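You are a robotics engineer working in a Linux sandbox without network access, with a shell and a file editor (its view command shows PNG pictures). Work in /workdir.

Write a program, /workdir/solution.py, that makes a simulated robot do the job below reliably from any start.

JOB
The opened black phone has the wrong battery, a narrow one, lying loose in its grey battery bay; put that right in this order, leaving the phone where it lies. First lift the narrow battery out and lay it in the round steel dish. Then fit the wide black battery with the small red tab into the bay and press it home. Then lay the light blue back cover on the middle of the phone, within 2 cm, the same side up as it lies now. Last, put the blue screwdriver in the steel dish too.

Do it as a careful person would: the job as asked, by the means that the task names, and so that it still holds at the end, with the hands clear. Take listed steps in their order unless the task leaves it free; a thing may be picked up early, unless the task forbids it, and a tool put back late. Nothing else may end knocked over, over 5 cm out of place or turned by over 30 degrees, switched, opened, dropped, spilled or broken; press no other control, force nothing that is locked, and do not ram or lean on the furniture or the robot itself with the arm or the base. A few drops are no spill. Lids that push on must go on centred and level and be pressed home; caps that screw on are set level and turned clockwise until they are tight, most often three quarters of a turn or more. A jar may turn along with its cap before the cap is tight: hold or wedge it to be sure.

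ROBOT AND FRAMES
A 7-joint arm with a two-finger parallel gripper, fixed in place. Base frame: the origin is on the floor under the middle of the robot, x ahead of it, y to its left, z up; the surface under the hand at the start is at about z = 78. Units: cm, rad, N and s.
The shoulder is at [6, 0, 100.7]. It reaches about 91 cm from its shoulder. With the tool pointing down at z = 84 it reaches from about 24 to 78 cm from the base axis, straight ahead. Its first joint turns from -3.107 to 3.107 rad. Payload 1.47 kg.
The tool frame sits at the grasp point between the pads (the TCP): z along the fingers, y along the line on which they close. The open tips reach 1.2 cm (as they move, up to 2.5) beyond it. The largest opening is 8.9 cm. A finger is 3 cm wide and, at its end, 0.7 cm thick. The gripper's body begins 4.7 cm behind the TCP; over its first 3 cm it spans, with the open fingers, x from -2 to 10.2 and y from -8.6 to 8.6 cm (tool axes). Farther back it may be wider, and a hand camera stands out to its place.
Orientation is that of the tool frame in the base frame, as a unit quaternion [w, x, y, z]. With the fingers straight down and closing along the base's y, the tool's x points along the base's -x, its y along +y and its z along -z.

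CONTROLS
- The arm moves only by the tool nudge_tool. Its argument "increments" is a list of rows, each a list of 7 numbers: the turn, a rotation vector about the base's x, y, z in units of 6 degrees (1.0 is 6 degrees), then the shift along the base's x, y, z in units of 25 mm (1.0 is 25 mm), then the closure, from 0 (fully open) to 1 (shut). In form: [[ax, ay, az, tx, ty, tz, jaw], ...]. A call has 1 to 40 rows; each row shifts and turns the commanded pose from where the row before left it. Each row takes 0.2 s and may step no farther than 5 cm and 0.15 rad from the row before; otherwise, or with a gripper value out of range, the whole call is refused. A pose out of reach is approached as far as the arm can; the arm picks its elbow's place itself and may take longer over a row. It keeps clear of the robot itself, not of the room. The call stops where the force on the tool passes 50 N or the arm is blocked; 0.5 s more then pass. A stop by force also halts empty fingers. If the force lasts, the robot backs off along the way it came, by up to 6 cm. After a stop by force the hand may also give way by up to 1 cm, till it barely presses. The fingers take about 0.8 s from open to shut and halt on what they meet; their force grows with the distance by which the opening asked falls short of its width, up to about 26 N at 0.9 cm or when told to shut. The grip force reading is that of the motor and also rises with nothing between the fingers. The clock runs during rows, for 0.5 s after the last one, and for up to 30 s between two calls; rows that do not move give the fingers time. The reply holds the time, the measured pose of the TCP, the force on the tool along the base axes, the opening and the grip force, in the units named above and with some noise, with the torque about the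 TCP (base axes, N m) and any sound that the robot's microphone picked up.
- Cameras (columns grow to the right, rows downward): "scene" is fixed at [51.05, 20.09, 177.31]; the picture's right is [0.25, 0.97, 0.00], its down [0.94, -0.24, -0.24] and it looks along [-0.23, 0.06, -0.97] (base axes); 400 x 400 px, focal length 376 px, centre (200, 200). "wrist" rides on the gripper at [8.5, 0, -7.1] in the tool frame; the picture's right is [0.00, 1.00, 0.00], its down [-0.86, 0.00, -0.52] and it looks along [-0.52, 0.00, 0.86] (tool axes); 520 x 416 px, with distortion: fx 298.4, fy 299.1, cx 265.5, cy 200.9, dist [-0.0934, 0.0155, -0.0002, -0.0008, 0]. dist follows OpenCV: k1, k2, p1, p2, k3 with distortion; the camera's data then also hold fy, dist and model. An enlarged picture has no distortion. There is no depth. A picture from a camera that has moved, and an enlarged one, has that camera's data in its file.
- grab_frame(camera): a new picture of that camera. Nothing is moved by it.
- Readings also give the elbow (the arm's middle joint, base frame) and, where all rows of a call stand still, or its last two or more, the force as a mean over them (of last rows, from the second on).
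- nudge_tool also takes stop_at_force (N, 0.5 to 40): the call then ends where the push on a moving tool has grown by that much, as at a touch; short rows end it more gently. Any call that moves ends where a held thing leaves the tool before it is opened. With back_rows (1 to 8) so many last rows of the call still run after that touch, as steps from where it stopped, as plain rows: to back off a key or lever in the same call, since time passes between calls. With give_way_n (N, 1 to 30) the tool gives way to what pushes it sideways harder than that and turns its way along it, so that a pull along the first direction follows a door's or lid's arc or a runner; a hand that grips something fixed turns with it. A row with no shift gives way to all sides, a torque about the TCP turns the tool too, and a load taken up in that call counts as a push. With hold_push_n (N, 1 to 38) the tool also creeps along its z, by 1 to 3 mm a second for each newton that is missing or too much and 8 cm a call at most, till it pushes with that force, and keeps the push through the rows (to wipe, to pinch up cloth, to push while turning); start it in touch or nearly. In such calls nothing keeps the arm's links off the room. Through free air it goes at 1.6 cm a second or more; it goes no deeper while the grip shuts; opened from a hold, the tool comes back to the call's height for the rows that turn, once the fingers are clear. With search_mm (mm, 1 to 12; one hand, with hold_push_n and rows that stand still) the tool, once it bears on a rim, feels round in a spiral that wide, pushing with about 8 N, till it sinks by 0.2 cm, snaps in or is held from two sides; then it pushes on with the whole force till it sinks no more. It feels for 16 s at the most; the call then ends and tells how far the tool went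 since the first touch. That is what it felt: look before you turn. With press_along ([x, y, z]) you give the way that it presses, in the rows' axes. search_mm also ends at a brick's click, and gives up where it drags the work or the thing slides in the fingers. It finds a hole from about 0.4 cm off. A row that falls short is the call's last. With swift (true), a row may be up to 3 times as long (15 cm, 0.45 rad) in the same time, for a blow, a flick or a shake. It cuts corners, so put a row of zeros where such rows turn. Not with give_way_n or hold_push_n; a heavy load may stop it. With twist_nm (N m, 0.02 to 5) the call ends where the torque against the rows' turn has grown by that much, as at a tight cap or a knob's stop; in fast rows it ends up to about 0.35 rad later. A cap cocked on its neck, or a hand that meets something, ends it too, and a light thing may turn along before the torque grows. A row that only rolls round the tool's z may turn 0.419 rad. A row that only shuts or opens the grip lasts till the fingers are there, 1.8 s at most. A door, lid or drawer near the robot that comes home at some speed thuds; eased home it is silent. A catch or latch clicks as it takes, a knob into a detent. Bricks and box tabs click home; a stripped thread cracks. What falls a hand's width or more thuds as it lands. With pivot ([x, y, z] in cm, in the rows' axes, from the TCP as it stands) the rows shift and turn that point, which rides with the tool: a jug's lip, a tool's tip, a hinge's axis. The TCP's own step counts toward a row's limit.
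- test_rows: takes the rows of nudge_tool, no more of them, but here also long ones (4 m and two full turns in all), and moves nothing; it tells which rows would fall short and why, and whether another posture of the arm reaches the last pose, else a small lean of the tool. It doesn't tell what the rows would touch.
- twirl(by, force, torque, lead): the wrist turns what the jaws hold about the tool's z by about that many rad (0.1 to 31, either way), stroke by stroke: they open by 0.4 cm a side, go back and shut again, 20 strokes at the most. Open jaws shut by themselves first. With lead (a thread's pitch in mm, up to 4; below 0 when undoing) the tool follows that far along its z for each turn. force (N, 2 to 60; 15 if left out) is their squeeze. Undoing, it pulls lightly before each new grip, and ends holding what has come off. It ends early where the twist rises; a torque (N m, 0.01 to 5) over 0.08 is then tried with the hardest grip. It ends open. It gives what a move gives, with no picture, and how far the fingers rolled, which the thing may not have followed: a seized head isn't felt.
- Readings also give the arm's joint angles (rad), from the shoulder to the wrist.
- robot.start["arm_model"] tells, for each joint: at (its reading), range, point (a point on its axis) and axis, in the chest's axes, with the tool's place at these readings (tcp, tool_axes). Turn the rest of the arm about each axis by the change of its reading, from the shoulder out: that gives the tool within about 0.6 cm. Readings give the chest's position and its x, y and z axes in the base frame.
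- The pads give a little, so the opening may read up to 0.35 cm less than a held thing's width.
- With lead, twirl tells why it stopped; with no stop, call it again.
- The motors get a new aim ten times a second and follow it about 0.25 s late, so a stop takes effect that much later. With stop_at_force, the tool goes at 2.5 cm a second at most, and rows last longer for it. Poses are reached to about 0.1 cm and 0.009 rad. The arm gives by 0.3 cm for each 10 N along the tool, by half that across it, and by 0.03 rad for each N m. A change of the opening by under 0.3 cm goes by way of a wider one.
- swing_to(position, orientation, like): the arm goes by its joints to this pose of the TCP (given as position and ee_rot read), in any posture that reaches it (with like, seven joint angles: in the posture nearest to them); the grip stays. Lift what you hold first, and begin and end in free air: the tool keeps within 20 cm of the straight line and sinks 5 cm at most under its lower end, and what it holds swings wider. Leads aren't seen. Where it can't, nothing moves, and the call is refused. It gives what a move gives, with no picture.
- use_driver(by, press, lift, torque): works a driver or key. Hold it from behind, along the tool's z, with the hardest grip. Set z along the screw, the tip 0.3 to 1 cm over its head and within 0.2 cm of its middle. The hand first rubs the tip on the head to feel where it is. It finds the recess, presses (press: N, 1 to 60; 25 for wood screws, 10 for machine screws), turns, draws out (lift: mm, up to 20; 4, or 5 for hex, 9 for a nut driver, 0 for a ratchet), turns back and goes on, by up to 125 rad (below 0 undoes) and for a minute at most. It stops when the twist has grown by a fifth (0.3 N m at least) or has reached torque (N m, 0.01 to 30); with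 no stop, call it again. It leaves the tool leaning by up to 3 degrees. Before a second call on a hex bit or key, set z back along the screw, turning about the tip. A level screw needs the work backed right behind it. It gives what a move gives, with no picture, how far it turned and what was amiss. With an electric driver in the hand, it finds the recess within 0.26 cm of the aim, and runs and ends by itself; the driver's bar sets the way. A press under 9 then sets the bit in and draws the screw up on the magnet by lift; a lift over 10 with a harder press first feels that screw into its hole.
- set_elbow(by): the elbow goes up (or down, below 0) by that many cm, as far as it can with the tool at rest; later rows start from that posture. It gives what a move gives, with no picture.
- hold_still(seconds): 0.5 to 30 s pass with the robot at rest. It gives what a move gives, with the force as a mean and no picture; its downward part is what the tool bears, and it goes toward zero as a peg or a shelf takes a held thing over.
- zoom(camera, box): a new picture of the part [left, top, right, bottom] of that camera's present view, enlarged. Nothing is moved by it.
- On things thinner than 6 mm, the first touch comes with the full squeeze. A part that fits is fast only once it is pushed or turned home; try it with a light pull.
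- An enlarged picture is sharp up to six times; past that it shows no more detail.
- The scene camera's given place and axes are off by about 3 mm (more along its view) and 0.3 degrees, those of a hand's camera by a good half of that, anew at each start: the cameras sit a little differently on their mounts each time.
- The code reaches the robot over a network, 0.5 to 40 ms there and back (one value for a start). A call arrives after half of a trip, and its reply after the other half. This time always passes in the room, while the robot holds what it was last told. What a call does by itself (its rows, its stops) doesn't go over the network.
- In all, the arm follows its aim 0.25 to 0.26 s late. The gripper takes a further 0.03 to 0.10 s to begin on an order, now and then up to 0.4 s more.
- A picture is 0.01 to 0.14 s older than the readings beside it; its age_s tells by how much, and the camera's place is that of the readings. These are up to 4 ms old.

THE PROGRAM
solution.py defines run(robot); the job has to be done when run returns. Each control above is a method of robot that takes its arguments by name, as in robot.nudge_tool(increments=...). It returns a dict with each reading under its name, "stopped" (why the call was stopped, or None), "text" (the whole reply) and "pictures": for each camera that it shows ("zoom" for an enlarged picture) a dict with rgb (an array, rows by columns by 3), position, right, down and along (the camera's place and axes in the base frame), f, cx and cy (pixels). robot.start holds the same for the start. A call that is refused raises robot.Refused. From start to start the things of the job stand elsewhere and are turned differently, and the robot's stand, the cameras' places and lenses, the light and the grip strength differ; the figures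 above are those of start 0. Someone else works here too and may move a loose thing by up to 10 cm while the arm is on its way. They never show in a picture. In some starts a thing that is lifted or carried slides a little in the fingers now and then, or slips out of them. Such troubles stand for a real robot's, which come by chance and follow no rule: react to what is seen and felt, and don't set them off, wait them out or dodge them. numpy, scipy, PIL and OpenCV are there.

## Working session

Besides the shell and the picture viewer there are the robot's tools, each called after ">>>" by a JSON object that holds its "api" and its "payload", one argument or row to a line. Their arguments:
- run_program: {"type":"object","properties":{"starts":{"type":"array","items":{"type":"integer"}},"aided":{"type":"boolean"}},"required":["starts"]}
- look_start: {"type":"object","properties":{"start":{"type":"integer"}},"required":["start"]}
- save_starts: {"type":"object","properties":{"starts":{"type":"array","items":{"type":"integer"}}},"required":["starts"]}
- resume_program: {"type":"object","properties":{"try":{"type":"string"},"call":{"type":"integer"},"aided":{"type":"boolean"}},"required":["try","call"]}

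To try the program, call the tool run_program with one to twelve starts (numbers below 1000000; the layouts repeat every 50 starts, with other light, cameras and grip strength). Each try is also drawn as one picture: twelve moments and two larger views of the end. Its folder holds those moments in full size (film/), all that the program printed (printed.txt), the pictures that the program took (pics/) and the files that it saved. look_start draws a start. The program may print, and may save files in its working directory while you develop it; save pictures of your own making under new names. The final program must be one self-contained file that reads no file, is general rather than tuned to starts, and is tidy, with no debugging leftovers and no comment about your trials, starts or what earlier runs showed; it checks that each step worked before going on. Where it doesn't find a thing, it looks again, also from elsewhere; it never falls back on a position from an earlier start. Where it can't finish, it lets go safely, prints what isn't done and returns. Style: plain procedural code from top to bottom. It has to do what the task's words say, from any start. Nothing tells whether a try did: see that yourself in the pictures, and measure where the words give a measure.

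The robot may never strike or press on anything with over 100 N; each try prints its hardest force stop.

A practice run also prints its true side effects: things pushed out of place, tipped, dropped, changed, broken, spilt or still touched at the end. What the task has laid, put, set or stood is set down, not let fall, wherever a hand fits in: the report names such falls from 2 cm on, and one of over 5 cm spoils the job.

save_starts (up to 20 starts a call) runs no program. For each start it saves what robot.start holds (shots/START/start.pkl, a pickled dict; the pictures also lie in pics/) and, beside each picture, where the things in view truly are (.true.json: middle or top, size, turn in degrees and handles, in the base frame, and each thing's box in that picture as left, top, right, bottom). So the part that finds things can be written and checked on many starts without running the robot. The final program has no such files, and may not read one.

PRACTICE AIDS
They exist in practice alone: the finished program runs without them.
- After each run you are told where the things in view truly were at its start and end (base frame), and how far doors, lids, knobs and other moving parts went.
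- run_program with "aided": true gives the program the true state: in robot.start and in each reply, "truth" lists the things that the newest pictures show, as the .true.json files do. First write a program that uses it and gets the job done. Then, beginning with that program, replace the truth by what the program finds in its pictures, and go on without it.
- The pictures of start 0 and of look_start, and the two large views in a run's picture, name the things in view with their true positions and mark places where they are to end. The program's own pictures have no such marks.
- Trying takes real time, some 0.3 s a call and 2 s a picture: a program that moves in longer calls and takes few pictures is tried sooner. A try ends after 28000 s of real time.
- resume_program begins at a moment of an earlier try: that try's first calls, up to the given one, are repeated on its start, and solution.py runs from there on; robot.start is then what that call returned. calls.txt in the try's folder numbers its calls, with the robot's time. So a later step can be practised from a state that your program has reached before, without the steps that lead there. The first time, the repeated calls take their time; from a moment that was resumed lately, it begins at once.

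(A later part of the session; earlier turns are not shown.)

```bash
cd /workdir/dev; wc -l sol.py; cat sol.py | sed -n 1,420p
```

```text
884 sol.py
"""Swap the phone's battery, lay the back cover on the phone and put the screwdriver in the dish.

Lengths are in cm, angles in rad. A thing's own x runs along its length. A tool attitude is
(yaw, pitch, roll): yaw is the heading of the camera's side of the hand, pitch tips the fingers
toward that side, roll tips them sideways.
"""
import cv2
import numpy as np
from scipy.spatial.transform import Rotation

BENCH = 78.0
SHOULDER = np.array([6.0, 0.0, 100.7])
UP = np.array([0.0, 0.0, 1.0])
FLIP = np.diag([1.0, -1.0, -1.0])
FULL_OPENING = 8.88
CAMERA = np.array([8.5, 0.0, -7.1])     # the wrist camera in the tool frame
CAMERA_PITCH = 0.543                    # the pitch at which it looks straight down
LOOK_HEIGHT = 21.5
ATTEMPTS = 10

# Heights above the bench, and the battery bay in the phone's own axes.
BAY_FLOOR, PHONE_TOP, DISH_FLOOR, DISH_RIM = 0.26, 0.68, 0.4, 4.3
BAY_SHIFT, BAY_HALF_WIDTH = -0.88, 3.2
OVER_RIM = DISH_RIM + 0.55

# Half length, half width and thickness.
SIZES = {"phone": (7.3, 3.6, PHONE_TOP), "narrow battery": (3.05, 1.77, 0.42),
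         "wide battery": (3.7, 3.06, 0.44), "cover": (7.55, 3.8, 0.6),
         "screwdriver": (5.6, 0.52, 1.04), "dish": (7.4, 7.4, DISH_RIM)}

# What the things look like from above, as patches (x from, x to, y from, y to, colour).
WOOD, DARK, LABEL, STEEL = (135, 95, 72), (50, 47, 49), (64, 61, 63), (150, 143, 143)
PRINT, RED, GOLD, GLINT = (92, 88, 90), (215, 65, 70), (200, 140, 60), (235, 220, 140)
SKY, NAVY = (130, 190, 222), (48, 46, 105)
NARROW = [(-3.05, 3.05, -1.77, 1.77, LABEL), (-1.05, 0.8, -1.5, 1.5, PRINT), (-1.75, -1.35, -1.45, 1.45, PRINT),
          (-2.8, -2.15, 1.0, 1.5, STEEL), (1.5, 2.35, -1.3, -0.9, STEEL),
          (2.5, 3.0, 0.8, 1.4, GOLD), (2.5, 3.0, -1.4, -0.8, GOLD)]
GLINTING = NARROW + [(*patch[:4], GLINT) for patch in NARROW[-2:]]
WIDE = [(-3.7, 3.7, -3.06, 3.06, LABEL), (-1.3, 0.9, -2.55, 2.55, PRINT), (-2.35, -1.65, -2.45, 2.45, PRINT),
        (1.4, 3.0, 0.1, 2.55, PRINT), (-3.45, -2.7, 1.8, 2.55, STEEL), (2.1, 2.85, -2.17, -1.7, STEEL),
        (-0.82, 0.0, 2.4, 3.08, RED), (3.4, 3.8, -2.22, -1.4, GOLD)]
PHONE = [(-7.3, 7.3, -3.6, 3.6, STEEL), (-7.1, 7.1, -3.42, 3.42, DARK),
         (-4.7, 3.0, -3.2, 3.2, STEEL), (3.2, 5.0, -2.7, -1.9, STEEL)]
FITTED = [(-4.7, 3.0, -3.2, 3.2, DARK)] + [(x0 + BAY_SHIFT, x1 + BAY_SHIFT, *rest) for x0, x1, *rest in WIDE]
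COVER = [(-7.55, 7.55, -3.8, 3.8, SKY), (2.3, 5.6, -2.1, 2.5, DARK)]
DRIVER = [(-5.6, -2.6, -0.1, 0.1, (200, 195, 195)), (-2.65, -2.0, -0.33, 0.33, NAVY),
          (-2.0, 5.6, -0.44, 0.44, NAVY), (1.5, 5.6, -0.53, 0.53, NAVY),
          (-2.38, -2.28, -0.33, 0.33, STEEL), (4.5, 4.62, -0.53, 0.53, STEEL)]
# The ways in which each thing may be seen: (patches, colour around it, width of that margin).
LOOKS = {"phone": [(PHONE + NARROW, WOOD, 1.0), (PHONE, WOOD, 1.0), (PHONE + FITTED, WOOD, 1.0)],
         "narrow battery": [(NARROW, WOOD, 1.0), (NARROW, STEEL, 0.6), (NARROW, LABEL, -0.1),
                            (GLINTING, LABEL, -0.1)],
         "wide battery": [(WIDE, WOOD, 1.0), (WIDE, LABEL, -0.1)],
         "cover": [(COVER, WOOD, 1.0)],
         "screwdriver": [(DRIVER, WOOD, 1.0), (DRIVER, STEEL, 0.6)],
         "dish": [([], WOOD, 1.0)]}


class Setback(Exception):
    """A step did not go as planned and has to be begun again."""


# ---------------------------------------------------------------- geometry

def axes(yaw):
    return np.array([np.cos(yaw), np.sin(yaw)]), np.array([-np.sin(yaw), np.cos(yaw)])


def distance(a, b):
    return float(np.linalg.norm(np.subtract(a, b)))


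def bearing(point):
    return np.arctan2(point[1] - SHOULDER[1], point[0] - SHOULDER[0])


def nearest(angle, wish, period=np.pi):
    """The angle, changed by whole periods, that lies nearest to the wish."""
    return wish + (angle - wish + period / 2) % period - period / 2


def orientation(attitude):
    yaw, pitch, roll = attitude
    return Rotation.from_euler("ZXY", [yaw, roll, -pitch]).as_matrix() @ FLIP


def tip_reach(opening):
    """How far the fingertips reach beyond the TCP at this opening."""
    return float(np.interp(opening, [0, 1.0, 1.8, 2.7, 3.6, 4.45, 5.3, 6.2, 7.1, 8.0, 8.88],
                           [2.45, 2.52, 2.54, 2.53, 2.48, 2.38, 2.25, 2.07, 1.86, 1.58, 1.23]))


def tip_depth(frame, opening):
    """How far the lowest corner of the fingertips lies below the TCP."""
    return np.abs(frame[2]) @ [1.5, opening / 2 + 0.7, tip_reach(opening)]


def fingertip(attitude, opening):
    """The point between the fingertips, in the tool frame, that is lowest at this pitch."""
    return np.array([-1.5 * min(attitude[1] / 0.2, 1), 0, tip_reach(opening)])


def within_reach(tip, frame):
    """Whether the arm can bring its fingertips to this point without being stretched."""
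    flange = tip - 27.2 * frame[:, 2] - SHOULDER
    along = flange @ frame[:, 2]
    return np.hypot(along, np.sqrt(flange @ flange - along ** 2) - 7.6) < 63.6


# ---------------------------------------------------------------- pictures

def project(pic, points):
    rays = np.asarray(points, float) - pic["position"]
    depth = np.maximum(rays @ pic["along"], 1e-3)
    x, y = rays @ pic["right"] / depth, rays @ pic["down"] / depth
    if "dist" in pic:
        r2 = np.minimum(x * x + y * y, 2.0)
        gain = 1 + pic["dist"][0] * r2 + pic["dist"][1] * r2 * r2
        x, y = x * gain, y * gain
    return pic["cx"] + pic["f"] * x, pic["cy"] + pic.get("fy", pic["f"]) * y


def ticks(half, px):
    count = int(round(half / px))
    return np.arange(-count, count + 1) * px


def plane(xy, yaw, z, xs, ys):
    """A level grid of points around xy, its columns running along yaw."""
    ex, ey = axes(yaw)
    flat = xy + xs[None, :, None] * ex + ys[:, None, None] * ey
    return np.dstack([flat, np.full(flat.shape[:2], z)])


def sample(pic, image, points):
    u, v = project(pic, points)
    return cv2.remap(image, np.float32(u - 0.5), np.float32(v - 0.5), cv2.INTER_LINEAR,
                     borderMode=cv2.BORDER_CONSTANT, borderValue=cv2.mean(image))


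def features(rgb, name, blur):
    """Brightness and two colour contrasts, as logarithms so that the light hardly matters.

    The dish mirrors its surroundings, so it is told by its lack of colour alone.
    """
    r, g, b = np.moveaxis(np.log(np.float32(rgb) + 15), -1, 0)
    light = 0.1 if name == "dish" else 1.0
    image = np.dstack([light * (r + g + b) / 3, 1.5 * (r - b), 2 * g - r - b])
    return cv2.GaussianBlur(np.float32(image), (0, 0), blur)


def picture_features(pic, name, px):
    return features(pic["rgb"], name, max(0.6, 0.5 * px * pic["f"] / (pic["position"][2] - BENCH)))


def drawing(name, look, px, extra=0.0):
    """The features that a thing and the margin around it are expected to have."""
    patches, ground, margin = look
    half_x, half_y, _ = SIZES[name]
    x, y = np.meshgrid(ticks(half_x + margin + extra, px), ticks(half_y + margin + extra, px))
    rgb = np.zeros(x.shape + (3,)) + ground
    for x0, x1, y0, y1, colour in patches:
        part = (np.clip(np.minimum(x - x0, x1 - x) / px + 0.5, 0, 1)
                * np.clip(np.minimum(y - y0, y1 - y) / px + 0.5, 0, 1))[..., None]
        rgb = rgb * (1 - part) + part * colour
    if name == "dish":
        rgb[np.hypot(x, y) < half_x] = STEEL
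    return features(rgb, name, 0.7)


def face_height(name):
    return SIZES[name][2] * (0.5 if name == "screwdriver" else 1.0)


def match(pic, name, looks, xy, span, px, yaws, floor=BENCH):
    """The places within span of xy that look most like the thing, best first."""
    image = picture_features(pic, name, px)
    models = [drawing(name, look, px) for look in looks]
    xs, ys = ticks(SIZES[name][0] + 1 + span, px), ticks(SIZES[name][1] + 1 + span, px)
    hits = []
    for yaw in [0.0] if name == "dish" else yaws:
        view = sample(pic, image, plane(xy, yaw, floor + face_height(name), xs, ys))
        ex, ey = axes(yaw)
        for look, model in zip(looks, models):
            rows, columns = model.shape[:2]
            for turn, shape in ((0.0, model), (np.pi, model[::-1, ::-1].copy())):
                scores = cv2.matchTemplate(view, shape, cv2.TM_CCOEFF_NORMED)
                for _ in range(3):
                    _, score, _, (i, j) = cv2.minMaxLoc(scores)
                    cv2.circle(scores, (i, j), int(4 / px), -1, -1)
                    hits.append({"score": score, "yaw": yaw + turn, "look": look, "floor": floor,
                                 "xy": xy + xs[i + columns // 2] * ex + ys[j + rows // 2] * ey})
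    best = []
    for hit in sorted(hits, key=lambda h: -h["score"]):
        if len(best) < 3 and all(distance(hit["xy"], other["xy"]) > 4 for other in best):
            best.append(hit)
    return best


def scan(pic, name):
    """Likely places of a thing anywhere in the picture and within the arm's reach."""
    steps = (BENCH - pic["position"][2]) / pic["along"][2]
    middle = (pic["position"] + steps * pic["along"])[:2]
    px = 0.55 if SIZES[name][0] > 7 else 0.35
    hits = match(pic, name, LOOKS[name], middle, min(steps, 55), px, np.radians(np.arange(0, 180, 9)))
    return [h for h in hits if h["score"] > 0.6 and 22 < distance(h["xy"], SHOULDER[:2]) < 92]


def has_marks(pic, name, hit):
    """Whether a battery's red tab or gold contacts stand out from its label where they belong."""
    image = features(pic["rgb"], name, 1.0)
    z = hit["floor"] + face_height(name)

    def colour(x, y):
        spot = plane(hit["xy"], hit["yaw"], z, x + ticks(0.15, 0.05), y + ticks(0.15, 0.05))
        return np.median(sample(pic, image, spot), axis=(0, 1))

    marks = {"narrow battery": [(2.75, 1.1), (2.75, -1.1)], "wide battery": [(-0.4, 2.7)]}
    return all(distance(colour(x, y), colour(0, 0)) > 0.5 for x, y in marks.get(name, []))


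def picture(job, camera, spread=None):
    """A new picture; with spread, the middle of the wrist camera's view enlarged."""
    if spread:
        lens = job["robot"].start["pictures"][camera]
        u, v, half = lens["cx"], lens["cy"], spread * lens["f"]
        box = [int(u - 1.25 * half), int(v - half), int(u + 1.25 * half), int(v + half)]
        pic = job["robot"].zoom(camera=camera, box=box)["pictures"]["zoom"]
    else:
        pic = job["robot"].grab_frame(camera=camera)["pictures"][camera]
    pic = dict(pic)
    if camera == "wrist":
        pic["position"] = pic["position"] + job["bias"][0] * pic["right"] + job["bias"][1] * pic["down"]
    return pic


# ---------------------------------------------------------------- motion

def tool_pose(job):
    w, x, y, z = job["now"]["ee_rot"]
    return np.array(job["now"]["position"], float), Rotation.from_quat([x, y, z, w]).as_matrix()


def tool_attitude(job):
    position, frame = tool_pose(job)
    yaw, roll, pitch = Rotation.from_matrix(frame @ FLIP).as_euler("ZXY")
    return np.array([nearest(yaw, bearing(position), 2 * np.pi), -pitch, roll])


def tip_height(job):
    position, frame = tool_pose(job)
    return position[2] - tip_depth(frame, job["now"]["width"])


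def send(job, steps, **options):
    """Run (turn, shift) steps, and tell whether a touch that was asked for ended them."""
    jaw = np.clip(1 - job["opening"] / FULL_OPENING, 0, 1)
    rows = [[float(n) for n in (*np.degrees(turn) / 6, *np.divide(shift, 2.5), jaw)] for turn, shift in steps]
    job["view"] = None
    for first in range(0, len(rows), 40):
        now = job["now"] = job["robot"].nudge_tool(increments=rows[first:first + 40], **options)
        job["snapped"] |= any(line.startswith("heard") and "snap" in line for line in now["text"].splitlines())
        held = job["held"]
        if held and now["width"] < held["width"] - 0.45:
            job["held"] = None
            job["seen"][held["name"]] = {"xy": tool_pose(job)[0][:2]}
            raise Setback(f"the {held['name']} left the fingers")
        if now["stopped"]:
            if "stop_at_force" in options:
                return True
            raise Setback(f"a move ended early: {now['stopped']}")
    return False


def rest(count):
    return [(np.zeros(3), np.zeros(3))] * count


def move(job, position, attitude=None):
    """Go in a straight line, starting and ending gently; the wrist stays clear of its limits."""
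    here, frame = tool_pose(job)
    first = tool_attitude(job)
    last = first.copy() if attitude is None else np.array(attitude, float)
    last[0] = nearest(last[0], bearing(position), 2 * np.pi)
    pace = 2.0 if job["held"] else 3.0
    count = int(max(distance(here, position) / pace, np.abs(last - first).sum() / 0.09)) + 1
    shares = 0.5 - 0.5 * np.cos(np.linspace(0, np.pi, count + 1))
    steps = []
    for before, share in zip(shares, shares[1:]):
        turned = orientation(first + share * (last - first))
        steps.append((Rotation.from_matrix(turned @ frame.T).as_rotvec(), (share - before) * (position - here)))
        frame = turned
    send(job, steps + rest(2))
    if distance(tool_pose(job)[0], position) > 0.8:
        raise Setback("the arm fell short of its aim")


def trim(job, position, attitude, tolerance):
    """Correct the pose until it is within the tolerance along each of the tool's axes."""
    for _ in range(12):
        here, frame = tool_pose(job)
        turn = Rotation.from_matrix(orientation(attitude) @ frame.T).as_rotvec()
        if np.all(np.abs((position - here) @ frame) < tolerance) and np.linalg.norm(turn) < 0.008:
            return
        send(job, [(0.6 * turn, 0.6 * (position - here))] + rest(1))


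def feel(job, shift, force=2.5, step=0.08):
    """Creep by this shift, and tell whether a touch ended the move."""
    count = int(np.linalg.norm(shift) / step) + 1
    return send(job, [(np.zeros(3), shift / count)] * count, stop_at_force=force)


def set_opening(job, opening):
    if abs(job["opening"] - opening) > 0.01:
        job["opening"] = opening
        send(job, rest(3))


def rise(job, height):
    """Lift the hand straight up until the fingertips are at least this far above the bench."""
    lift = BENCH + height - tip_height(job)
    if lift > 0.2:
        move(job, tool_pose(job)[0] + lift * UP)


def travel(job, position, attitude):
    """Go to a pose with empty fingers, on a way that clears the dish and the clutter."""
    here = tool_pose(job)[0]
    level = BENCH + 7.0 + tip_depth(orientation(attitude), job["opening"])
    if distance(here[:2], position[:2]) > 7:
        rise(job, 7.0)
        if position[2] < level:
            move(job, np.append(position[:2], level), attitude)
    else:
        rise(job, 3.0)
    move(job, position, attitude)


def unfold(job):
    """Bring the arm into its plain posture: elbow up, camera away from the base."""
    rise(job, 14.0)
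    heading = bearing(tool_pose(job)[0])
    position = np.append(SHOULDER[:2] + 52 * axes(heading)[0], BENCH + 20)
    x, y, z, w = Rotation.from_matrix(orientation((heading, 0, 0))).as_quat()
    try:
        job["now"] = job["robot"].swing_to(position=position.tolist(), orientation=[w, x, y, z],
                                           like=[float(heading), 0.1, 0.0, 1.7, 0.0, 1.3, 0.0])
        job["view"] = None
    except job["robot"].Refused:
        move(job, position, (heading, 0, 0))


# ---------------------------------------------------------------- finding things

def aim_camera(job, xy, height, turn=0.0):
    """Hold the wrist camera over xy; very near and very far places it has to see at a slant."""
    radius = distance(xy, SHOULDER[:2])
    pitch = CAMERA_PITCH * np.clip((radius - 22) / 12, 0, 1)
    attitude = (bearing(xy) + turn, pitch, 0.0)
    outward = height * np.tan(CAMERA_PITCH - pitch) - max(radius - 83, 0)
    camera = np.append(xy + outward * axes(attitude[0])[0], BENCH + height)
    if abs(job["now"]["joint angles"][2]) > 0.7:
        unfold(job)
    rise(job, 3.0)
    job["opening"] = FULL_OPENING
    travel(job, camera - orientation(attitude) @ CAMERA, attitude)


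def look_down(job, name, xy, turn=0.0):
    """An enlarged picture from above xy; the last one serves if nothing has moved since."""
    view = job["view"]
    if view is None or turn or distance(view["xy"], xy) > 1.5:
        spot, height = xy, LOOK_HEIGHT
        if name == "dish" or in_dish(job, xy, 6.0):
            height += DISH_RIM
        elif in_dish(job, xy, 10.0):        # look in under the rim
            spot = xy + 0.7 * (xy - job["seen"]["dish"]["xy"])
        aim_camera(job, spot, height, turn)
        job["view"] = {"xy": xy, "pic": picture(job, "wrist", 0.5)}
    return job["view"]["pic"]


def in_dish(job, xy, radius=6.5):
    return "dish" in job["seen"] and distance(job["seen"]["dish"]["xy"], xy) < radius


def bay_middle(phone):
    return phone["xy"] + BAY_SHIFT * axes(phone["yaw"])[0]


def over_bay(job, xy, slack):
    phone = job["seen"]["phone"]
    return np.abs(np.array(axes(phone["yaw"])) @ (xy - bay_middle(phone))).max() < slack


def gap(name, hit, points):
    """How far the nearest of these points lies outside a thing's outline."""
    local = np.abs((points - hit["xy"]) @ np.array(axes(hit["yaw"])).T)
    if name == "dish":
        return np.linalg.norm(local, axis=-1).min() - SIZES[name][0]
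    return (local - SIZES[name][:2]).max(axis=-1).min()


def floor_under(job, name, xy):
    """The height of what a thing at xy lies on."""
    if name in ("phone", "dish"):
        return BENCH
    if in_dish(job, xy, 5.5):
        return BENCH + DISH_FLOOR
    if name == "narrow battery" and over_bay(job, xy, 1.3):
        return BENCH + BAY_FLOOR
    return BENCH + PHONE_TOP * (gap("phone", job["seen"]["phone"], xy) < 0)


def identify(job, pic, name, xy):
    """The exact place of the thing in a close picture, or None."""
    floor = floor_under(job, name, xy)
    for rough in match(pic, name, LOOKS[name], xy, 8.0, 0.2, np.radians(np.arange(0, 180, 7.5)), floor):
        if rough["score"] < 0.45:
```

```bash
cd /workdir/dev; sed -n 420,900p sol.py
```

```text
        if rough["score"] < 0.45:
            break
        yaws = rough["yaw"] + np.radians(ticks(5, 1))
        span = 3.5 if name == "screwdriver" else 0.6
        hit = match(pic, name, LOOKS[name], rough["xy"], span, 0.08, yaws, floor_under(job, name, rough["xy"]))[0]
        if hit["score"] > (0.5 if distance(hit["xy"], xy) < 1.0 else 0.62) and has_marks(pic, name, hit):
            if name in ("phone", "wide battery"):
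                look = LOOKS[name][-1] if name == "wide battery" else hit["look"]
                exact = match(pic, name, [look], hit["xy"], 0.0, 0.04, hit["yaw"] + np.radians(ticks(1, 0.25)),
                              hit["floor"])[0]
                hit.update(xy=exact["xy"], yaw=exact["yaw"])
            return dict(hit, pic=pic)
    return None


def examine(job, name, xy):
    """Look for the thing around xy, moving the camera until it is right above it."""
    found = None
    for _ in range(3):
        hit = identify(job, look_down(job, name, xy), name, xy)
        if hit is None or not 22 < distance(hit["xy"], SHOULDER[:2]) < 92:
            break
        off_centre, xy = distance(hit["xy"], job["view"]["xy"]), hit["xy"]
        if off_centre < 1.5 or hit["score"] > 0.7:
            found = job["seen"][name] = hit
        if off_centre < 1.5:
            break
    return found


def guesses(job, name):
    """Places to try: where the thing was last, then what both cameras show from several poses."""
    if name in job["seen"]:
        xy = job["seen"][name]["xy"]
        yield xy
        if name != "dish" and in_dish(job, xy, 9.0):
            middle = job["seen"]["dish"]["xy"]
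            yield middle + 7.5 * (xy - middle) / max(distance(xy, middle), 0.01)
            yield middle
        yield xy - 4.5 * axes(bearing(xy))[0]
    heading = bearing(job["seen"].get("phone", {"xy": tool_pose(job)[0]})["xy"])
    for turn in (None, 0.0, -0.6, 0.6, -1.1):
        if turn is not None:
            aim_camera(job, SHOULDER[:2] + 58 * axes(heading + turn)[0], 42.0)
        hits = scan(picture(job, "wrist"), name) + scan(picture(job, "scene"), name)
        for hit in sorted(hits, key=lambda h: -h["score"])[:3]:
            yield hit["xy"]


def find(job, name):
    tried = []
    for xy in guesses(job, name):
        if all(distance(xy, other) > 2 for other in tried):
            tried.append(xy)
            hit = examine(job, name, xy)
            if hit:
                return hit
    raise Setback(f"the {name} is not to be seen")


def calibrate(job):
    """Measure the wrist camera's offset from two views of the phone with the hand turned."""
    phone = find(job, "phone")
    places, frames = [], []
    for turn in (-0.9, 0.9):
        pic = look_down(job, "phone", phone["xy"], turn)
        hit = identify(job, pic, "phone", phone["xy"])
        if hit is None:
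            raise Setback("the phone is no longer where it was")
        places.append(hit["xy"])
        frames.append(np.column_stack([pic["right"][:2], pic["down"][:2]]))
    bias = job["bias"] + np.linalg.solve(frames[0] - frames[1], places[1] - places[0])
    if np.linalg.norm(bias) > 0.9:
        raise Setback("two views of the phone disagree")
    job["bias"], job["view"] = bias, None


def glimpse(job, name, hit, span):
    """How far a thing lies from where it was seen, judged past the fingers and what they hold.

    A thing that a close look has found again at the very place in doubt counts as unmoved.
    """
    if distance(job["doubted"].get(name, SHOULDER[:2]), hit["xy"]) < 0.3:
        return np.zeros(2)
    pic, px = picture(job, "wrist"), 0.1
    position, frame = tool_pose(job)
    opening = job["now"]["width"]
    points, around = (plane(hit["xy"], hit["yaw"], hit["floor"] + face_height(name),
                            ticks(SIZES[name][0] + margin, px), ticks(SIZES[name][1] + margin, px))
                      for margin in (1.0, 1.0 + span))
    rays = (points - position) @ frame - CAMERA
    x, y, _ = np.moveaxis(CAMERA + rays * ((tip_reach(opening) - CAMERA[2]) / rays[..., 2:]), -1, 0)
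    hidden = (x < 1.9) & (np.abs(y) > opening / 2 - 0.25)
    if job["held"]:
        hidden |= (x < job["held"]["front"] + 0.8) & (np.abs(y) < opening / 2 + 0.5)
    u, v = project(pic, points)
    rows, columns = pic["rgb"].shape[:2]
    visible = ~hidden & (u > 2) & (u < columns - 2) & (v > 2) & (v < rows - 2)
    view = sample(pic, picture_features(pic, name, 2 * px), points)
    if name == "dish":
        expected = drawing(name, hit["look"], px, span)
    else:
        expected = sample(hit["pic"], picture_features(hit["pic"], name, 2 * px), around)
    scores = cv2.matchTemplate(expected, view, cv2.TM_CCOEFF_NORMED, mask=np.uint8(visible))
    _, score, _, (i, j) = cv2.minMaxLoc(np.where(np.abs(scores) <= 1, scores, 0))
    shift = (np.array(scores.shape[::-1]) // 2 - (i, j)) * px @ np.array(axes(hit["yaw"]))
    if score < 0.5 or (name != "dish" and np.linalg.norm(shift) > 0.6):
        job["doubted"][name] = hit["xy"]
        raise Setback(f"the {name} seems to have moved")
    return shift


# ---------------------------------------------------------------- taking and laying down

def reachable_attitude(name, spot, yaw):
    """The most upright attitude that reaches the spot; only a round handle allows roll."""
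    side = np.sign(axes(yaw)[1] @ (spot - SHOULDER[:2]))
    rolls = np.radians(np.arange(0, 34, 2)) if name == "screwdriver" else [0.0]
    options = [(yaw, pitch, side * roll) for roll in rolls for pitch in np.radians(np.arange(0, 48, 2))]
    for attitude in sorted(options, key=lambda a: a[1] + 2.5 * abs(a[2])):
        if within_reach(np.append(spot, BENCH + 0.5), orientation(attitude)):
            return attitude
    raise Setback(f"the {name} is out of reach")


def crowding(job, name, hit, spot, room):
    """How deep the thing, were it at this spot, and the fingers beside it reach into other things."""
    half_length, half_width, _ = SIZES[name]
    body = plane(spot, hit["yaw"], 0, ticks(half_length, 0.2), ticks(half_width, 0.2))[..., :2]
    total = 0.0
    for other, seen in job["seen"].items():
        if other != name and "yaw" in seen:
            reach = half_width + room + (2.8 if other == "dish" else 0.9)
            fingers = plane(spot, hit["yaw"], 0, ticks(2.0, 0.2), ticks(reach, 0.2))[..., :2]
            total += max(-gap(other, seen, body), -gap(other, seen, fingers), 0)
    return total


def slide(job, name, hit, goal, turn=0.0):
    """Press lightly on a thing with the fingertips and slide it to the goal."""
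    spot, opening = hit["xy"], 2.0
    if name == "screwdriver":
        ends = [spot + along * axes(hit["yaw"])[0] for along in (2.0, -0.5, 4.5)]
        spot, opening = max(ends, key=lambda end: min(distance(end, job["seen"]["dish"]["xy"]), 13.0)), 0.6
    attitude = reachable_attitude(name, spot, nearest(hit["yaw"], bearing(spot)))
    if in_dish(job, spot, 13.0):
        inward = job["seen"]["dish"]["xy"] - spot
        yaw = nearest(hit["yaw"], np.arctan2(inward[1], inward[0]))
        attitude, opening = (yaw, *(0.6 * np.array(axes(yaw)) @ inward / np.linalg.norm(inward))), 0.6
    frame = orientation(attitude)
    contact = np.append(spot, hit["floor"] + SIZES[name][2]) - frame @ fingertip(attitude, opening)
    back = frame[:, 2] / frame[2, 2]
    travel(job, contact + (DISH_RIM + 2) * back, attitude)
    set_opening(job, opening)
    if feel(job, contact + 2.2 * back - tool_pose(job)[0], 4.0, 0.4) or not feel(job, -3.4 * back):
        raise Setback(f"the fingers did not come down on the {name}")
    way = np.append(goal - hit["xy"], 0.0)
    count = int(max(np.linalg.norm(way) / 0.25, abs(turn) / 0.03)) + 3
    job["seen"][name] = {"xy": goal}
    send(job, rest(2) + [(turn / count * UP, way / count)] * count + rest(2),
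         hold_push_n=5.0, press_along=[0, 0, -1])
    rise(job, 3.0)


def free_up(job, name, hit):
    """Slide a thing that the fingers cannot get round to a place close by where they can."""
    phone = job["seen"]["phone"]
    inland = (phone["xy"] + job["seen"]["dish"]["xy"]) / 2
    if name == "narrow battery" and over_bay(job, hit["xy"], 2.8):
        slide(job, name, hit, bay_middle(phone), nearest(phone["yaw"] - hit["yaw"], 0))
    else:
        spots = [hit["xy"] + radius * axes(angle)[0] for radius in (3, 4.5, 6, 7.5, 9)
                 for angle in np.radians(np.arange(0, 360, 20))]
        slide(job, name, hit, min(spots, key=lambda spot: 6 * crowding(job, name, hit, spot, 2.0)
                                  + distance(spot, hit["xy"]) + 0.3 * distance(spot, inland)))
    raise Setback(f"there was no room for the fingers round the {name}")


def has_room(job, name, hit, room, spot):
    """Whether the open fingers fit on both sides of the thing at this spot."""
    if name == "narrow battery" and over_bay(job, hit["xy"], 1.3):
        phone = job["seen"]["phone"]
        sides = np.array([-1, 1]) * (SIZES[name][1] + room + 0.7)
        corners = plane(hit["xy"], hit["yaw"], 0, np.array([-1.5, 1.5]), sides)[..., :2]
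        return np.abs((corners - phone["xy"]) @ axes(phone["yaw"])[1]).max() < BAY_HALF_WIDTH - 0.05
    if name == "screwdriver":
        return not in_dish(job, spot, 10.8)
    return crowding(job, name, hit, hit["xy"], room) == 0


def take(job, name, hit, yaw, room, along=0.0, clearance=0.0):
    """Grip a thing across its width, with the fingertips down on what it lies on.

    The open fingers have this much room on each side, hold it at along from its middle, and
    stay at least the clearance above the ground.
    """
    spot = hit["xy"] + along * axes(hit["yaw"])[0]
    if not has_room(job, name, hit, room, spot):
        free_up(job, name, hit)
    half_length, half_width, thickness = SIZES[name]
    width, floor = 2 * half_width, hit["floor"]
    opening = min(width + 2 * room, FULL_OPENING)
    middle = np.append(hit["xy"], floor + thickness / 2)
    attitude = reachable_attitude(name, spot, yaw)
    frame = orientation(attitude)
    aim = np.append(spot, middle[2]) - frame @ fingertip(attitude, width)

    def at(height, spread):
        return aim + frame[:, 2] * (height - aim[2] + tip_depth(frame, spread)) / frame[2, 2]

    travel(job, at(BENCH + DISH_RIM + 1, opening), attitude)
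    set_opening(job, opening)
    if feel(job, at(floor + thickness + 1.2, opening) - tool_pose(job)[0], 4.0, 0.45):
        free_up(job, name, hit)
    trim(job, at(floor + thickness + 1.2, opening), attitude, [0.15, 0.08, 0.3])
    glimpse(job, name, hit, 1.5)
    touched = feel(job, at(floor - 0.25, opening) - tool_pose(job)[0])
    ground = tip_height(job) if touched else floor
    if ground > floor + 0.46 * thickness:
        free_up(job, name, hit)
    job["opening"] = max(width - 1.1, 0.0)
    level = max(ground, floor + clearance) if clearance else ground
    send(job, [(np.zeros(3), at(level, width) - tool_pose(job)[0])] + rest(4))
    if abs(job["now"]["width"] - width + 0.1) > 0.35 or job["now"]["grasp_force"] < 8:
        raise Setback(f"the fingers missed the {name}")
    position, frame = tool_pose(job)
    offset = (middle - position) @ frame * [1, 0, 1]
    job["held"] = {"name": name, "width": job["now"]["width"], "offset": offset, "attitude": attitude,
                   "front": offset[0] + half_length, "home": middle[:2], "floor": floor}


def holding_pose(job, xy, height, attitude):
    """The TCP's place that puts the held thing's middle at xy and its underside at this height."""
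    held = job["held"]
    return np.append(xy, height + SIZES[held["name"]][2] / 2) - orientation(attitude) @ held["offset"]


def carry(job, xy, yaw, height):
    """Bring the held thing over xy, this high above the bench, or higher if the dish is near."""
    here = tool_pose(job)[0]
    if any(in_dish(job, point, 10.5) for point in np.linspace(here[:2], xy, 30)):
        height = max(height, OVER_RIM)
    attitude = (yaw, job["held"]["attitude"][1], 0.0)
    goal = holding_pose(job, xy, BENCH + height, attitude)
    if goal[2] > here[2] + 0.2:
        move(job, np.append(here[:2], goal[2]))
    move(job, goal, attitude)
    return attitude


def set_down(job, xy, floor, attitude, tolerance=0.2):
    """Lower the held thing until it is borne, open the fingers and draw them back."""
    above = holding_pose(job, xy, floor + 1.2, attitude)
    if tool_pose(job)[0][2] > above[2] + 0.5:
        touched = feel(job, above - tool_pose(job)[0], 4.0, 0.4)
    else:
        touched = False
    if not touched:
        above = holding_pose(job, xy, floor + 0.6, attitude)
        move(job, above, attitude)
        trim(job, above, attitude, [tolerance, tolerance, 0.2])
        feel(job, -1.6 * UP, step=0.06)
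    let_go(job)


def let_go(job):
    width = job["held"]["width"] if job["held"] else job["now"]["width"]
    job["held"] = None
    set_opening(job, min(width + 0.8, FULL_OPENING))
    rise(job, 3.0 + (DISH_RIM if in_dish(job, tool_pose(job)[0][:2], 9) else 0))


def lay_in_dish(job, yaw, side):
    """Lay the held thing in the dish, by side to the left of its middle, if it still stands there."""
    name, dish = job["held"]["name"], job["seen"]["dish"]
    for _ in range(3):
        xy = dish["xy"] + side * axes(yaw)[1]
        attitude = carry(job, xy, yaw, OVER_RIM)
        shift = glimpse(job, "dish", dish, 3.0)
        if np.linalg.norm(shift) < 1.0:
            job["seen"][name] = {"xy": xy}
            set_down(job, xy, BENCH + DISH_FLOOR, attitude)
            return
        dish["xy"] = dish["xy"] + shift
    raise Setback("the dish is no longer where it was")


def recover(job):
    """After a setback, lay a held thing back where it was taken and lift the hand clear."""
    held = job["held"]
    if held:
        job["seen"][held["name"]] = {"xy": held["home"]}
        over = holding_pose(job, held["home"], held["floor"], held["attitude"])
        if distance(tool_pose(job)[0][:2], over[:2]) > 0.5:
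            rise(job, 2.5)
            move(job, np.append(over[:2], tool_pose(job)[0][2]), held["attitude"])
        set_down(job, held["home"], held["floor"], held["attitude"])
    else:
        let_go(job)


# ---------------------------------------------------------------- the four steps

def lies_in_dish(job, name):
    hit = find(job, name)
    ends = [hit["xy"] + end * SIZES[name][0] * axes(hit["yaw"])[0] for end in (-1, 1)]
    return all(in_dish(job, end, 7.0) for end in ends)


def remove_narrow_battery(job):
    dish = find(job, "dish")
    if "narrow battery" not in job["seen"]:
        calibrate(job)
        job["seen"]["narrow battery"] = {"xy": find(job, "phone")["xy"]}
    if lies_in_dish(job, "narrow battery"):
        return
    hit = job["seen"]["narrow battery"]
    take(job, "narrow battery", hit, nearest(hit["yaw"], bearing(hit["xy"])), 0.36)
    lay_in_dish(job, bearing(dish["xy"]), 2.1)
    find(job, "dish")
    if not lies_in_dish(job, "narrow battery"):
        raise Setback("the narrow battery does not lie in the dish")


def insert_battery(job, phone, hit):
    """Carry the wide battery over the bay, contacts toward the board, and set it in."""
    bay = bay_middle(phone)
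    turn = nearest(phone["yaw"] - hit["yaw"], 0, 2 * np.pi)
    yaw = nearest(hit["yaw"], (bearing(hit["xy"]) + bearing(bay) - turn) / 2)
    take(job, "wide battery", hit, yaw, 0.55)
    attitude = carry(job, bay, yaw + turn, PHONE_TOP + 1.0)
    glimpse(job, "phone", phone, 1.5)
    job["seen"]["wide battery"] = {"xy": bay}
    set_down(job, bay, BENCH + PHONE_TOP - 0.35, attitude, 0.05)


def press(job, xy, yaw, force):
    """Press on the battery with the fingertips."""
    attitude = (nearest(yaw, bearing(xy)), 0.0, 0.0)
    above = np.append(xy, BENCH + PHONE_TOP + tip_reach(2.5))
    travel(job, above + 2.5 * UP, attitude)
    set_opening(job, 2.5)
    move(job, above + 0.7 * UP, attitude)
    feel(job, -1.4 * UP, force, 0.06)
    height = tip_height(job) - BENCH
    rise(job, 3.0)
    return height


def fit_wide_battery(job):
    phone = find(job, "phone")
    bay = bay_middle(phone)
    hit = find(job, "wide battery")
    if not over_bay(job, hit["xy"], 2.5):
        insert_battery(job, phone, hit)
        hit = find(job, "wide battery")
    miss, turn = distance(hit["xy"], bay), nearest(phone["yaw"] - hit["yaw"], 0, 2 * np.pi)
    if miss > 0.13 or abs(turn) > 0.03:
        slide(job, "wide battery", hit, bay + 0.15 * (bay - hit["xy"]) / max(miss, 0.13), turn)
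        hit = find(job, "wide battery")
        if distance(hit["xy"], bay) > 0.4:
            raise Setback("the wide battery lies on the bay's rim")
    height = press(job, hit["xy"], phone["yaw"], 8.0)
    hit = find(job, "wide battery")
    if not (job["snapped"] and height < PHONE_TOP + 0.15 and distance(hit["xy"], bay) < 0.5):
        raise Setback("the wide battery is not home")


def lay_cover(job):
    phone = job["seen"]["phone"]
    if "cover" not in job["seen"] or distance(job["seen"]["cover"]["xy"], phone["xy"]) > 9.5:
        phone = find(job, "phone")
    hit = find(job, "cover")
    if gap("phone", phone, hit["xy"]) > -0.5:
        take(job, "cover", hit, nearest(hit["yaw"], bearing(hit["xy"])), 0.64)
        yaw = nearest(phone["yaw"], bearing(phone["xy"]))
        side = np.sign(axes(yaw)[1] @ (hit["xy"] - phone["xy"]))
        carry(job, phone["xy"] + 9.0 * side * axes(yaw)[1], yaw, 2.2)
        glimpse(job, "phone", phone, 1.5)
        attitude = carry(job, phone["xy"], yaw, 2.2)
        job["seen"]["cover"] = {"xy": phone["xy"]}
        set_down(job, phone["xy"], BENCH + PHONE_TOP, attitude)
        hit = find(job, "cover")
    turn = nearest(phone["yaw"] - hit["yaw"], 0)
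    if distance(hit["xy"], phone["xy"]) > 1.0 or abs(turn) > 0.2:
        slide(job, "cover", hit, phone["xy"], turn)
        raise Setback("the cover did not lie on the middle of the phone")


def handle_spot(hit, shifts):
    """Where to grip the handle, and after which sideways shift, to keep the fingers off the cable.

    Also tells whether the cable is near even so.
    """
    xs, ys = ticks(8, 0.1), ticks(4.5, 0.1)
    view = sample(hit["pic"], features(hit["pic"]["rgb"], "screwdriver", 1.0),
                  plane(hit["xy"], hit["yaw"], hit["floor"] + 0.3, xs, ys))
    foreign = np.abs(view - np.median(view, axis=(0, 1)))[..., 1] > 0.4
    foreign[np.abs(ys) < 0.65] = False
    options = []
    for shift in shifts:
        for along in np.arange(-0.5, 4.1, 0.25):
            clutter = foreign[np.abs(ys - shift) < 2.0][:, np.abs(xs - along) < 1.9].mean()
            options.append((100 * clutter + 0.2 * abs(along - 2.0) + 0.4 * abs(shift), along, shift, clutter > 0.004))
    return min(options)[1:]


def stow_screwdriver(job):
    dish = find(job, "dish")
    battery = examine(job, "narrow battery", job["seen"]["narrow battery"]["xy"])
    if lies_in_dish(job, "screwdriver"):
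        return
    hit = job["seen"]["screwdriver"]
    along, shift, crowded = handle_spot(hit, [0.0, -2.4, 2.4] if job["rolls"] < 2 else [0.0])
    if shift and not in_dish(job, hit["xy"], 13.0):
        job["rolls"] += 1
        slide(job, "screwdriver", hit, hit["xy"] + shift * axes(hit["yaw"])[1])
        hit = find(job, "screwdriver")
        along, _, crowded = handle_spot(hit, [0.0])
    take(job, "screwdriver", hit, nearest(hit["yaw"], bearing(hit["xy"])), 0.5, along, 0.43 * crowded)
    yaw, side = bearing(dish["xy"]), 0.0
    if battery:
        yaw = nearest(battery["yaw"], yaw)
        side = -1.5 * np.sign(axes(yaw)[1] @ (battery["xy"] - dish["xy"]))
    lay_in_dish(job, yaw, side)
    find(job, "dish")
    if not lies_in_dish(job, "screwdriver"):
        raise Setback("the screwdriver does not lie in the dish")


def carry_out(job, step):
    """Try a step until its own checks pass; tell whether they did."""
    for _ in range(ATTEMPTS):
        try:
            step(job)
            return True
        except (Setback, job["robot"].Refused) as trouble:
            print(f"Setback: {trouble}")
        for _ in range(3):
            try:
                recover(job)
                break
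            except (Setback, job["robot"].Refused) as trouble:
                print(f"Setback while letting go: {trouble}")
    return False


def run(robot):
    job = {"robot": robot, "now": robot.start, "opening": FULL_OPENING, "held": None, "view": None,
           "seen": {}, "doubted": {}, "bias": np.zeros(2), "snapped": False, "rolls": 0}
    for name in ("phone", "wide battery", "cover", "screwdriver", "dish"):
        hits = scan(robot.start["pictures"]["scene"], name)
        if hits and hits[0]["score"] > 0.72:
            job["seen"][name] = hits[0]
    steps = [("narrow battery into the dish", remove_narrow_battery),
             ("wide battery pressed home", fit_wide_battery),
             ("cover onto the phone", lay_cover),
             ("screwdriver into the dish", stow_screwdriver)]
    carry_out(job, unfold)
    for number, (title, step) in enumerate(steps):
        if not carry_out(job, step):
            print("Not done: " + "; ".join(title for title, _ in steps[number:]))
            break
        print(f"Done: {title}")
    carry_out(job, lambda job: rise(job, 15.0))
```

```bash
cd /workdir/dev; cat dbg.py; cat mk.sh; cat lg.sh; cat g6.py; cat x_drop.py; cat ed.py; ls /workdir /workdir/dev
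```

```text
# ---- debug wrapper
import sys as _sys, time as _time
_N={'phone':'opened phone','wide battery':'phone battery','cover':'phone back cover','screwdriver':'blue screwdriver','dish':'steel parts dish','narrow battery':'thin old battery'}
_T={}; _C=[0]; _G=globals(); _L=None
import builtins as _b
def print(*a):
    t=' '.join(str(x) for x in a); _L.write('> '+t+'\n'); _L.flush()
    if not t.startswith(' ') and not t.startswith('Done'): _b.print(f'[{_C[0]}]',t)
def _r(x): return np.round(x,2).tolist()
class _Rob:
    def __init__(s,r): s._r=r; s.start=r.start; s.Refused=r.Refused
    def __getattr__(s,k):
        f=getattr(s._r,k)
        def g(**a):
            out=f(**a); _C[0]+=1
            for t in out.get('truth',[]): _T[t['name']]=t
            if 'position' in out and k not in ('zoom','grab_frame'):
                inc=np.array(a.get('increments',[[0]*7]))
                _L.write(f"{_C[0]} {k[:5]} n{len(inc)} d{_r(inc[:,3:6].sum(0)*2.5)} jaw{inc[-1,6]:.2f} -> {out['position']} w{out['width']} g{out['grasp_force']} f{out['contact_force']} q{np.round(out['joint angles'],1).tolist()} {(out['stopped'] or '')[:60]}\n"); _L.flush()
            else: _L.write(f"{_C[0]} {k} {a.get('camera')}\n")
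            if k=='nudge_tool':
                h=[l for l in out['text'].split('\n') if l.startswith('heard')]
                if out['stopped'] or h: print(f'  [{_C[0]}] stop',(out['stopped'] or '')[:70],h,out['position'],out['width'],out['contact_force'])
            return out
        return g
def _wrap(name,fn):
    old=_G[name]
    def new(*a,**k):
        out=old(*a,**k); fn(out,*a,**k); return out
    _G[name]=new
_D=[]
def _id(out,job,pic,name,xy):
    t=_T.get(_N[name]); _D.append(dict(pic=pic,name=name,xy=xy,truth=t,call=_C[0],seen={k:{a:b for a,b in v.items() if a!='pic'} for k,v in job['seen'].items()}))
    if out is None: print(f'  [{_C[0]}] identify',name,'NONE at',_r(xy),t and t['centre']); return
    e=(_r(out['xy']-t['centre'][:2]),round(float(np.degrees(out['yaw'])-t['yaw']-90+180)%360-180,1)) if t else ''
    print(f'  [{_C[0]}] identify',name,round(out['score'],2),LOOKS[name].index(out['look']),_r(out['xy']),e,round(out['floor'],2))
_wrap('identify',_id)
_wrap('calibrate',lambda o,job: print('    bias',_r(job['bias'])))
_wrap('handle_spot',lambda o,*a: print('    handle',_r(o)))
_wrap('take',lambda o,job,name,hit,*a: print(f'  [{_C[0]}] took',name,'tip',round(tip_height(job)-hit['floor'],2),job['now']['width'],job['now']['grasp_force'],_r(job['held']['offset']),_r(np.degrees(job['held']['attitude']))))
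def _pre(name,fn):
    old=_G[name]
    def new(*a,**k):
        fn(*a,**k); return old(*a,**k)
    _G[name]=new
def _lg(job):
    h=job['held']
    if h:
        p,f=tool_pose(job); c=p+f@h['offset']; t=_T.get(_N[h['name']])
        print(f'  [{_C[0]}] let go',h['name'],_r(c[:2]),'under',round(c[2]-SIZES[h['name']][2]/2,2),'tip',round(tip_height(job),2),t and (t['centre'],t['tilt']))
_pre('let_go',_lg)
_mt=cv2.minMaxLoc
def _mm(a):
    o=_mt(a); _G['_score']=round(o[1],2); return o
cv2.minMaxLoc=_mm
_run=run
def run(robot):
    t=_time.process_time(); _G['_L']=open('log.txt','w')
    import pickle; _run(_Rob(robot)); pickle.dump(_D,open('ident.pkl','wb')); pickle.dump(_GL,open('glimpse.pkl','wb')); print('calls',_C[0],'cpu',round(_time.process_time()-t))

_wrap('has_room',lambda o,job,name,*a: o or print('  no room',name))
_pre('slide',lambda job,name,hit,goal,turn=0: print('slide',name,_r(hit['xy']),'->',_r(goal),round(np.degrees(turn),1)))
_DROP={}
_carry=carry; _send=send; _A=[None]
def carry(job,xy,yaw,height):
    d=_DROP.get(job['held']['name'])
    _A[0]=d if d else None
    try: return _carry(job,xy,yaw,height)
    finally: _A[0]=None
def send(job,steps,**o):
    if _A[0]:
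        way=np.cumsum([s[1][:2] for s in steps],axis=0); L=np.linalg.norm(way,axis=1)
        if L[-1]>2:
            d=_A[0].pop(0); _A[0]=None; d=d if d>=0 else L[-1]+d
            k=int(np.argmin(abs(L-d))); sc=d/max(L[k],1e-6)
            rows=[[float(n) for n in (*np.degrees(t)/6,*np.divide(s,2.5)*sc,np.clip(1-(job['opening'] if i<k else job['held']['width']+1.2)/FULL_OPENING,0,1))] for i,(t,s) in enumerate(steps[:k+2])]
            job['now']=job['robot'].nudge_tool(increments=rows); n=job['held']['name']; job['held']=None; job['view']=None
            job['seen'][n]={'xy':tool_pose(job)[0][:2]}; raise Setback(f'TEST DROP {n} at {d:.1f} of {L[-1]:.1f}')
    return _send(job,steps,**o)

_GL=[]; _gl=glimpse; _pic=picture
def picture(job,*a):
    p=_pic(job,*a); _G['_last']=p; return p
def glimpse(job,name,hit,span):
    o=None
    try:
        o=_gl(job,name,hit,span); return o
    finally:
        print(f'  [{_C[0]}] glimpse',name,None if o is None else _r(o),_G.get('_score'))
        _GL.append(dict(pic=_last,name=name,hit=dict(hit),span=span,held=job['held'],now={k:job['now'][k] for k in ('position','ee_rot','width')},truth=_T.get(_N[name])))
#!/bin/bash
cd /workdir; cat dev/sol.py dev/dbg.py "$@" > solution.py; python3 -c "import solution"
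#!/bin/bash
grep '^>' /workdir/runs/$1/log.txt | grep -v "identify dish" | sed 's/stopped in row//; s/the force on the tool changed by as much as was ask//; s/ battery//g; s/^> *//' | cut -c1-140
import sys,pickle,glob,numpy as np,cv2
sys.path.insert(0,'dev'); import sol; from sol import *
R=pickle.load(open('dev/narrow.pkl','rb')); name='narrow battery'; out=[]
for d in R:
    t=np.array(d['truth']['centre'][:2]); h=identify({'seen':d['seen']},d['pic'],name,d['xy'])
    out.append((d['run'][-2:],'near' if distance(d['xy'],t)<4 else 'far',h and (round(h['score'],2),LOOKS[name].index(h['look']),round(distance(h['xy'],t),2))))
print(out)
for f in sorted(glob.glob('runs/01[0-6]*/ident.pkl')):
    D=[d for d in pickle.load(open(f,'rb')) if d['name']=='screwdriver']
    for d in D[:1]:
        h=identify({'seen':d['seen']},d['pic'],'screwdriver',d['xy']); print(f[5:16],h and (round(h['score'],2),np.round(handle_spot(h,[0,-2.4,2.4]),2)))
_DROP.update({'narrow battery':[1.0],'wide battery':[-0.7],'cover':[],'screwdriver':[-12.0,-8.0]})
def edit(pairs,f='/workdir/dev/sol.py'):
    s=open(f).read()
    for a,b in pairs:
        assert s.count(a)==1,(s.count(a),a)
        s=s.replace(a,b)
    open(f,'w').write(s)
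def between(a,b,new,f='/workdir/dev/sol.py'):
    s=open(f).read(); assert s.count(a)==1,(s.count(a),a); i=s.index(a); j=s.index(b,i+1)
    open(f,'w').write(s[:i]+new+s[j:])
/workdir:
dev
pics
runs
shots
solution.py
start0
t.png

/workdir/dev:
dbg.py
ed.py
g1.py
g2.py
g3.py
g4.py
g5.py
g6.py
lg.sh
lib0.py
lib1.py
m0.png
m1.png
m2.png
m3.png
mk.sh
mont.py
narrow.pkl
sol.py
sol_v1.py
t1.py
t2.py
tab.py
util.py
v.png
v2.png
vis.py
w0.png
x.py
x_drop.py
x_slip.py
```

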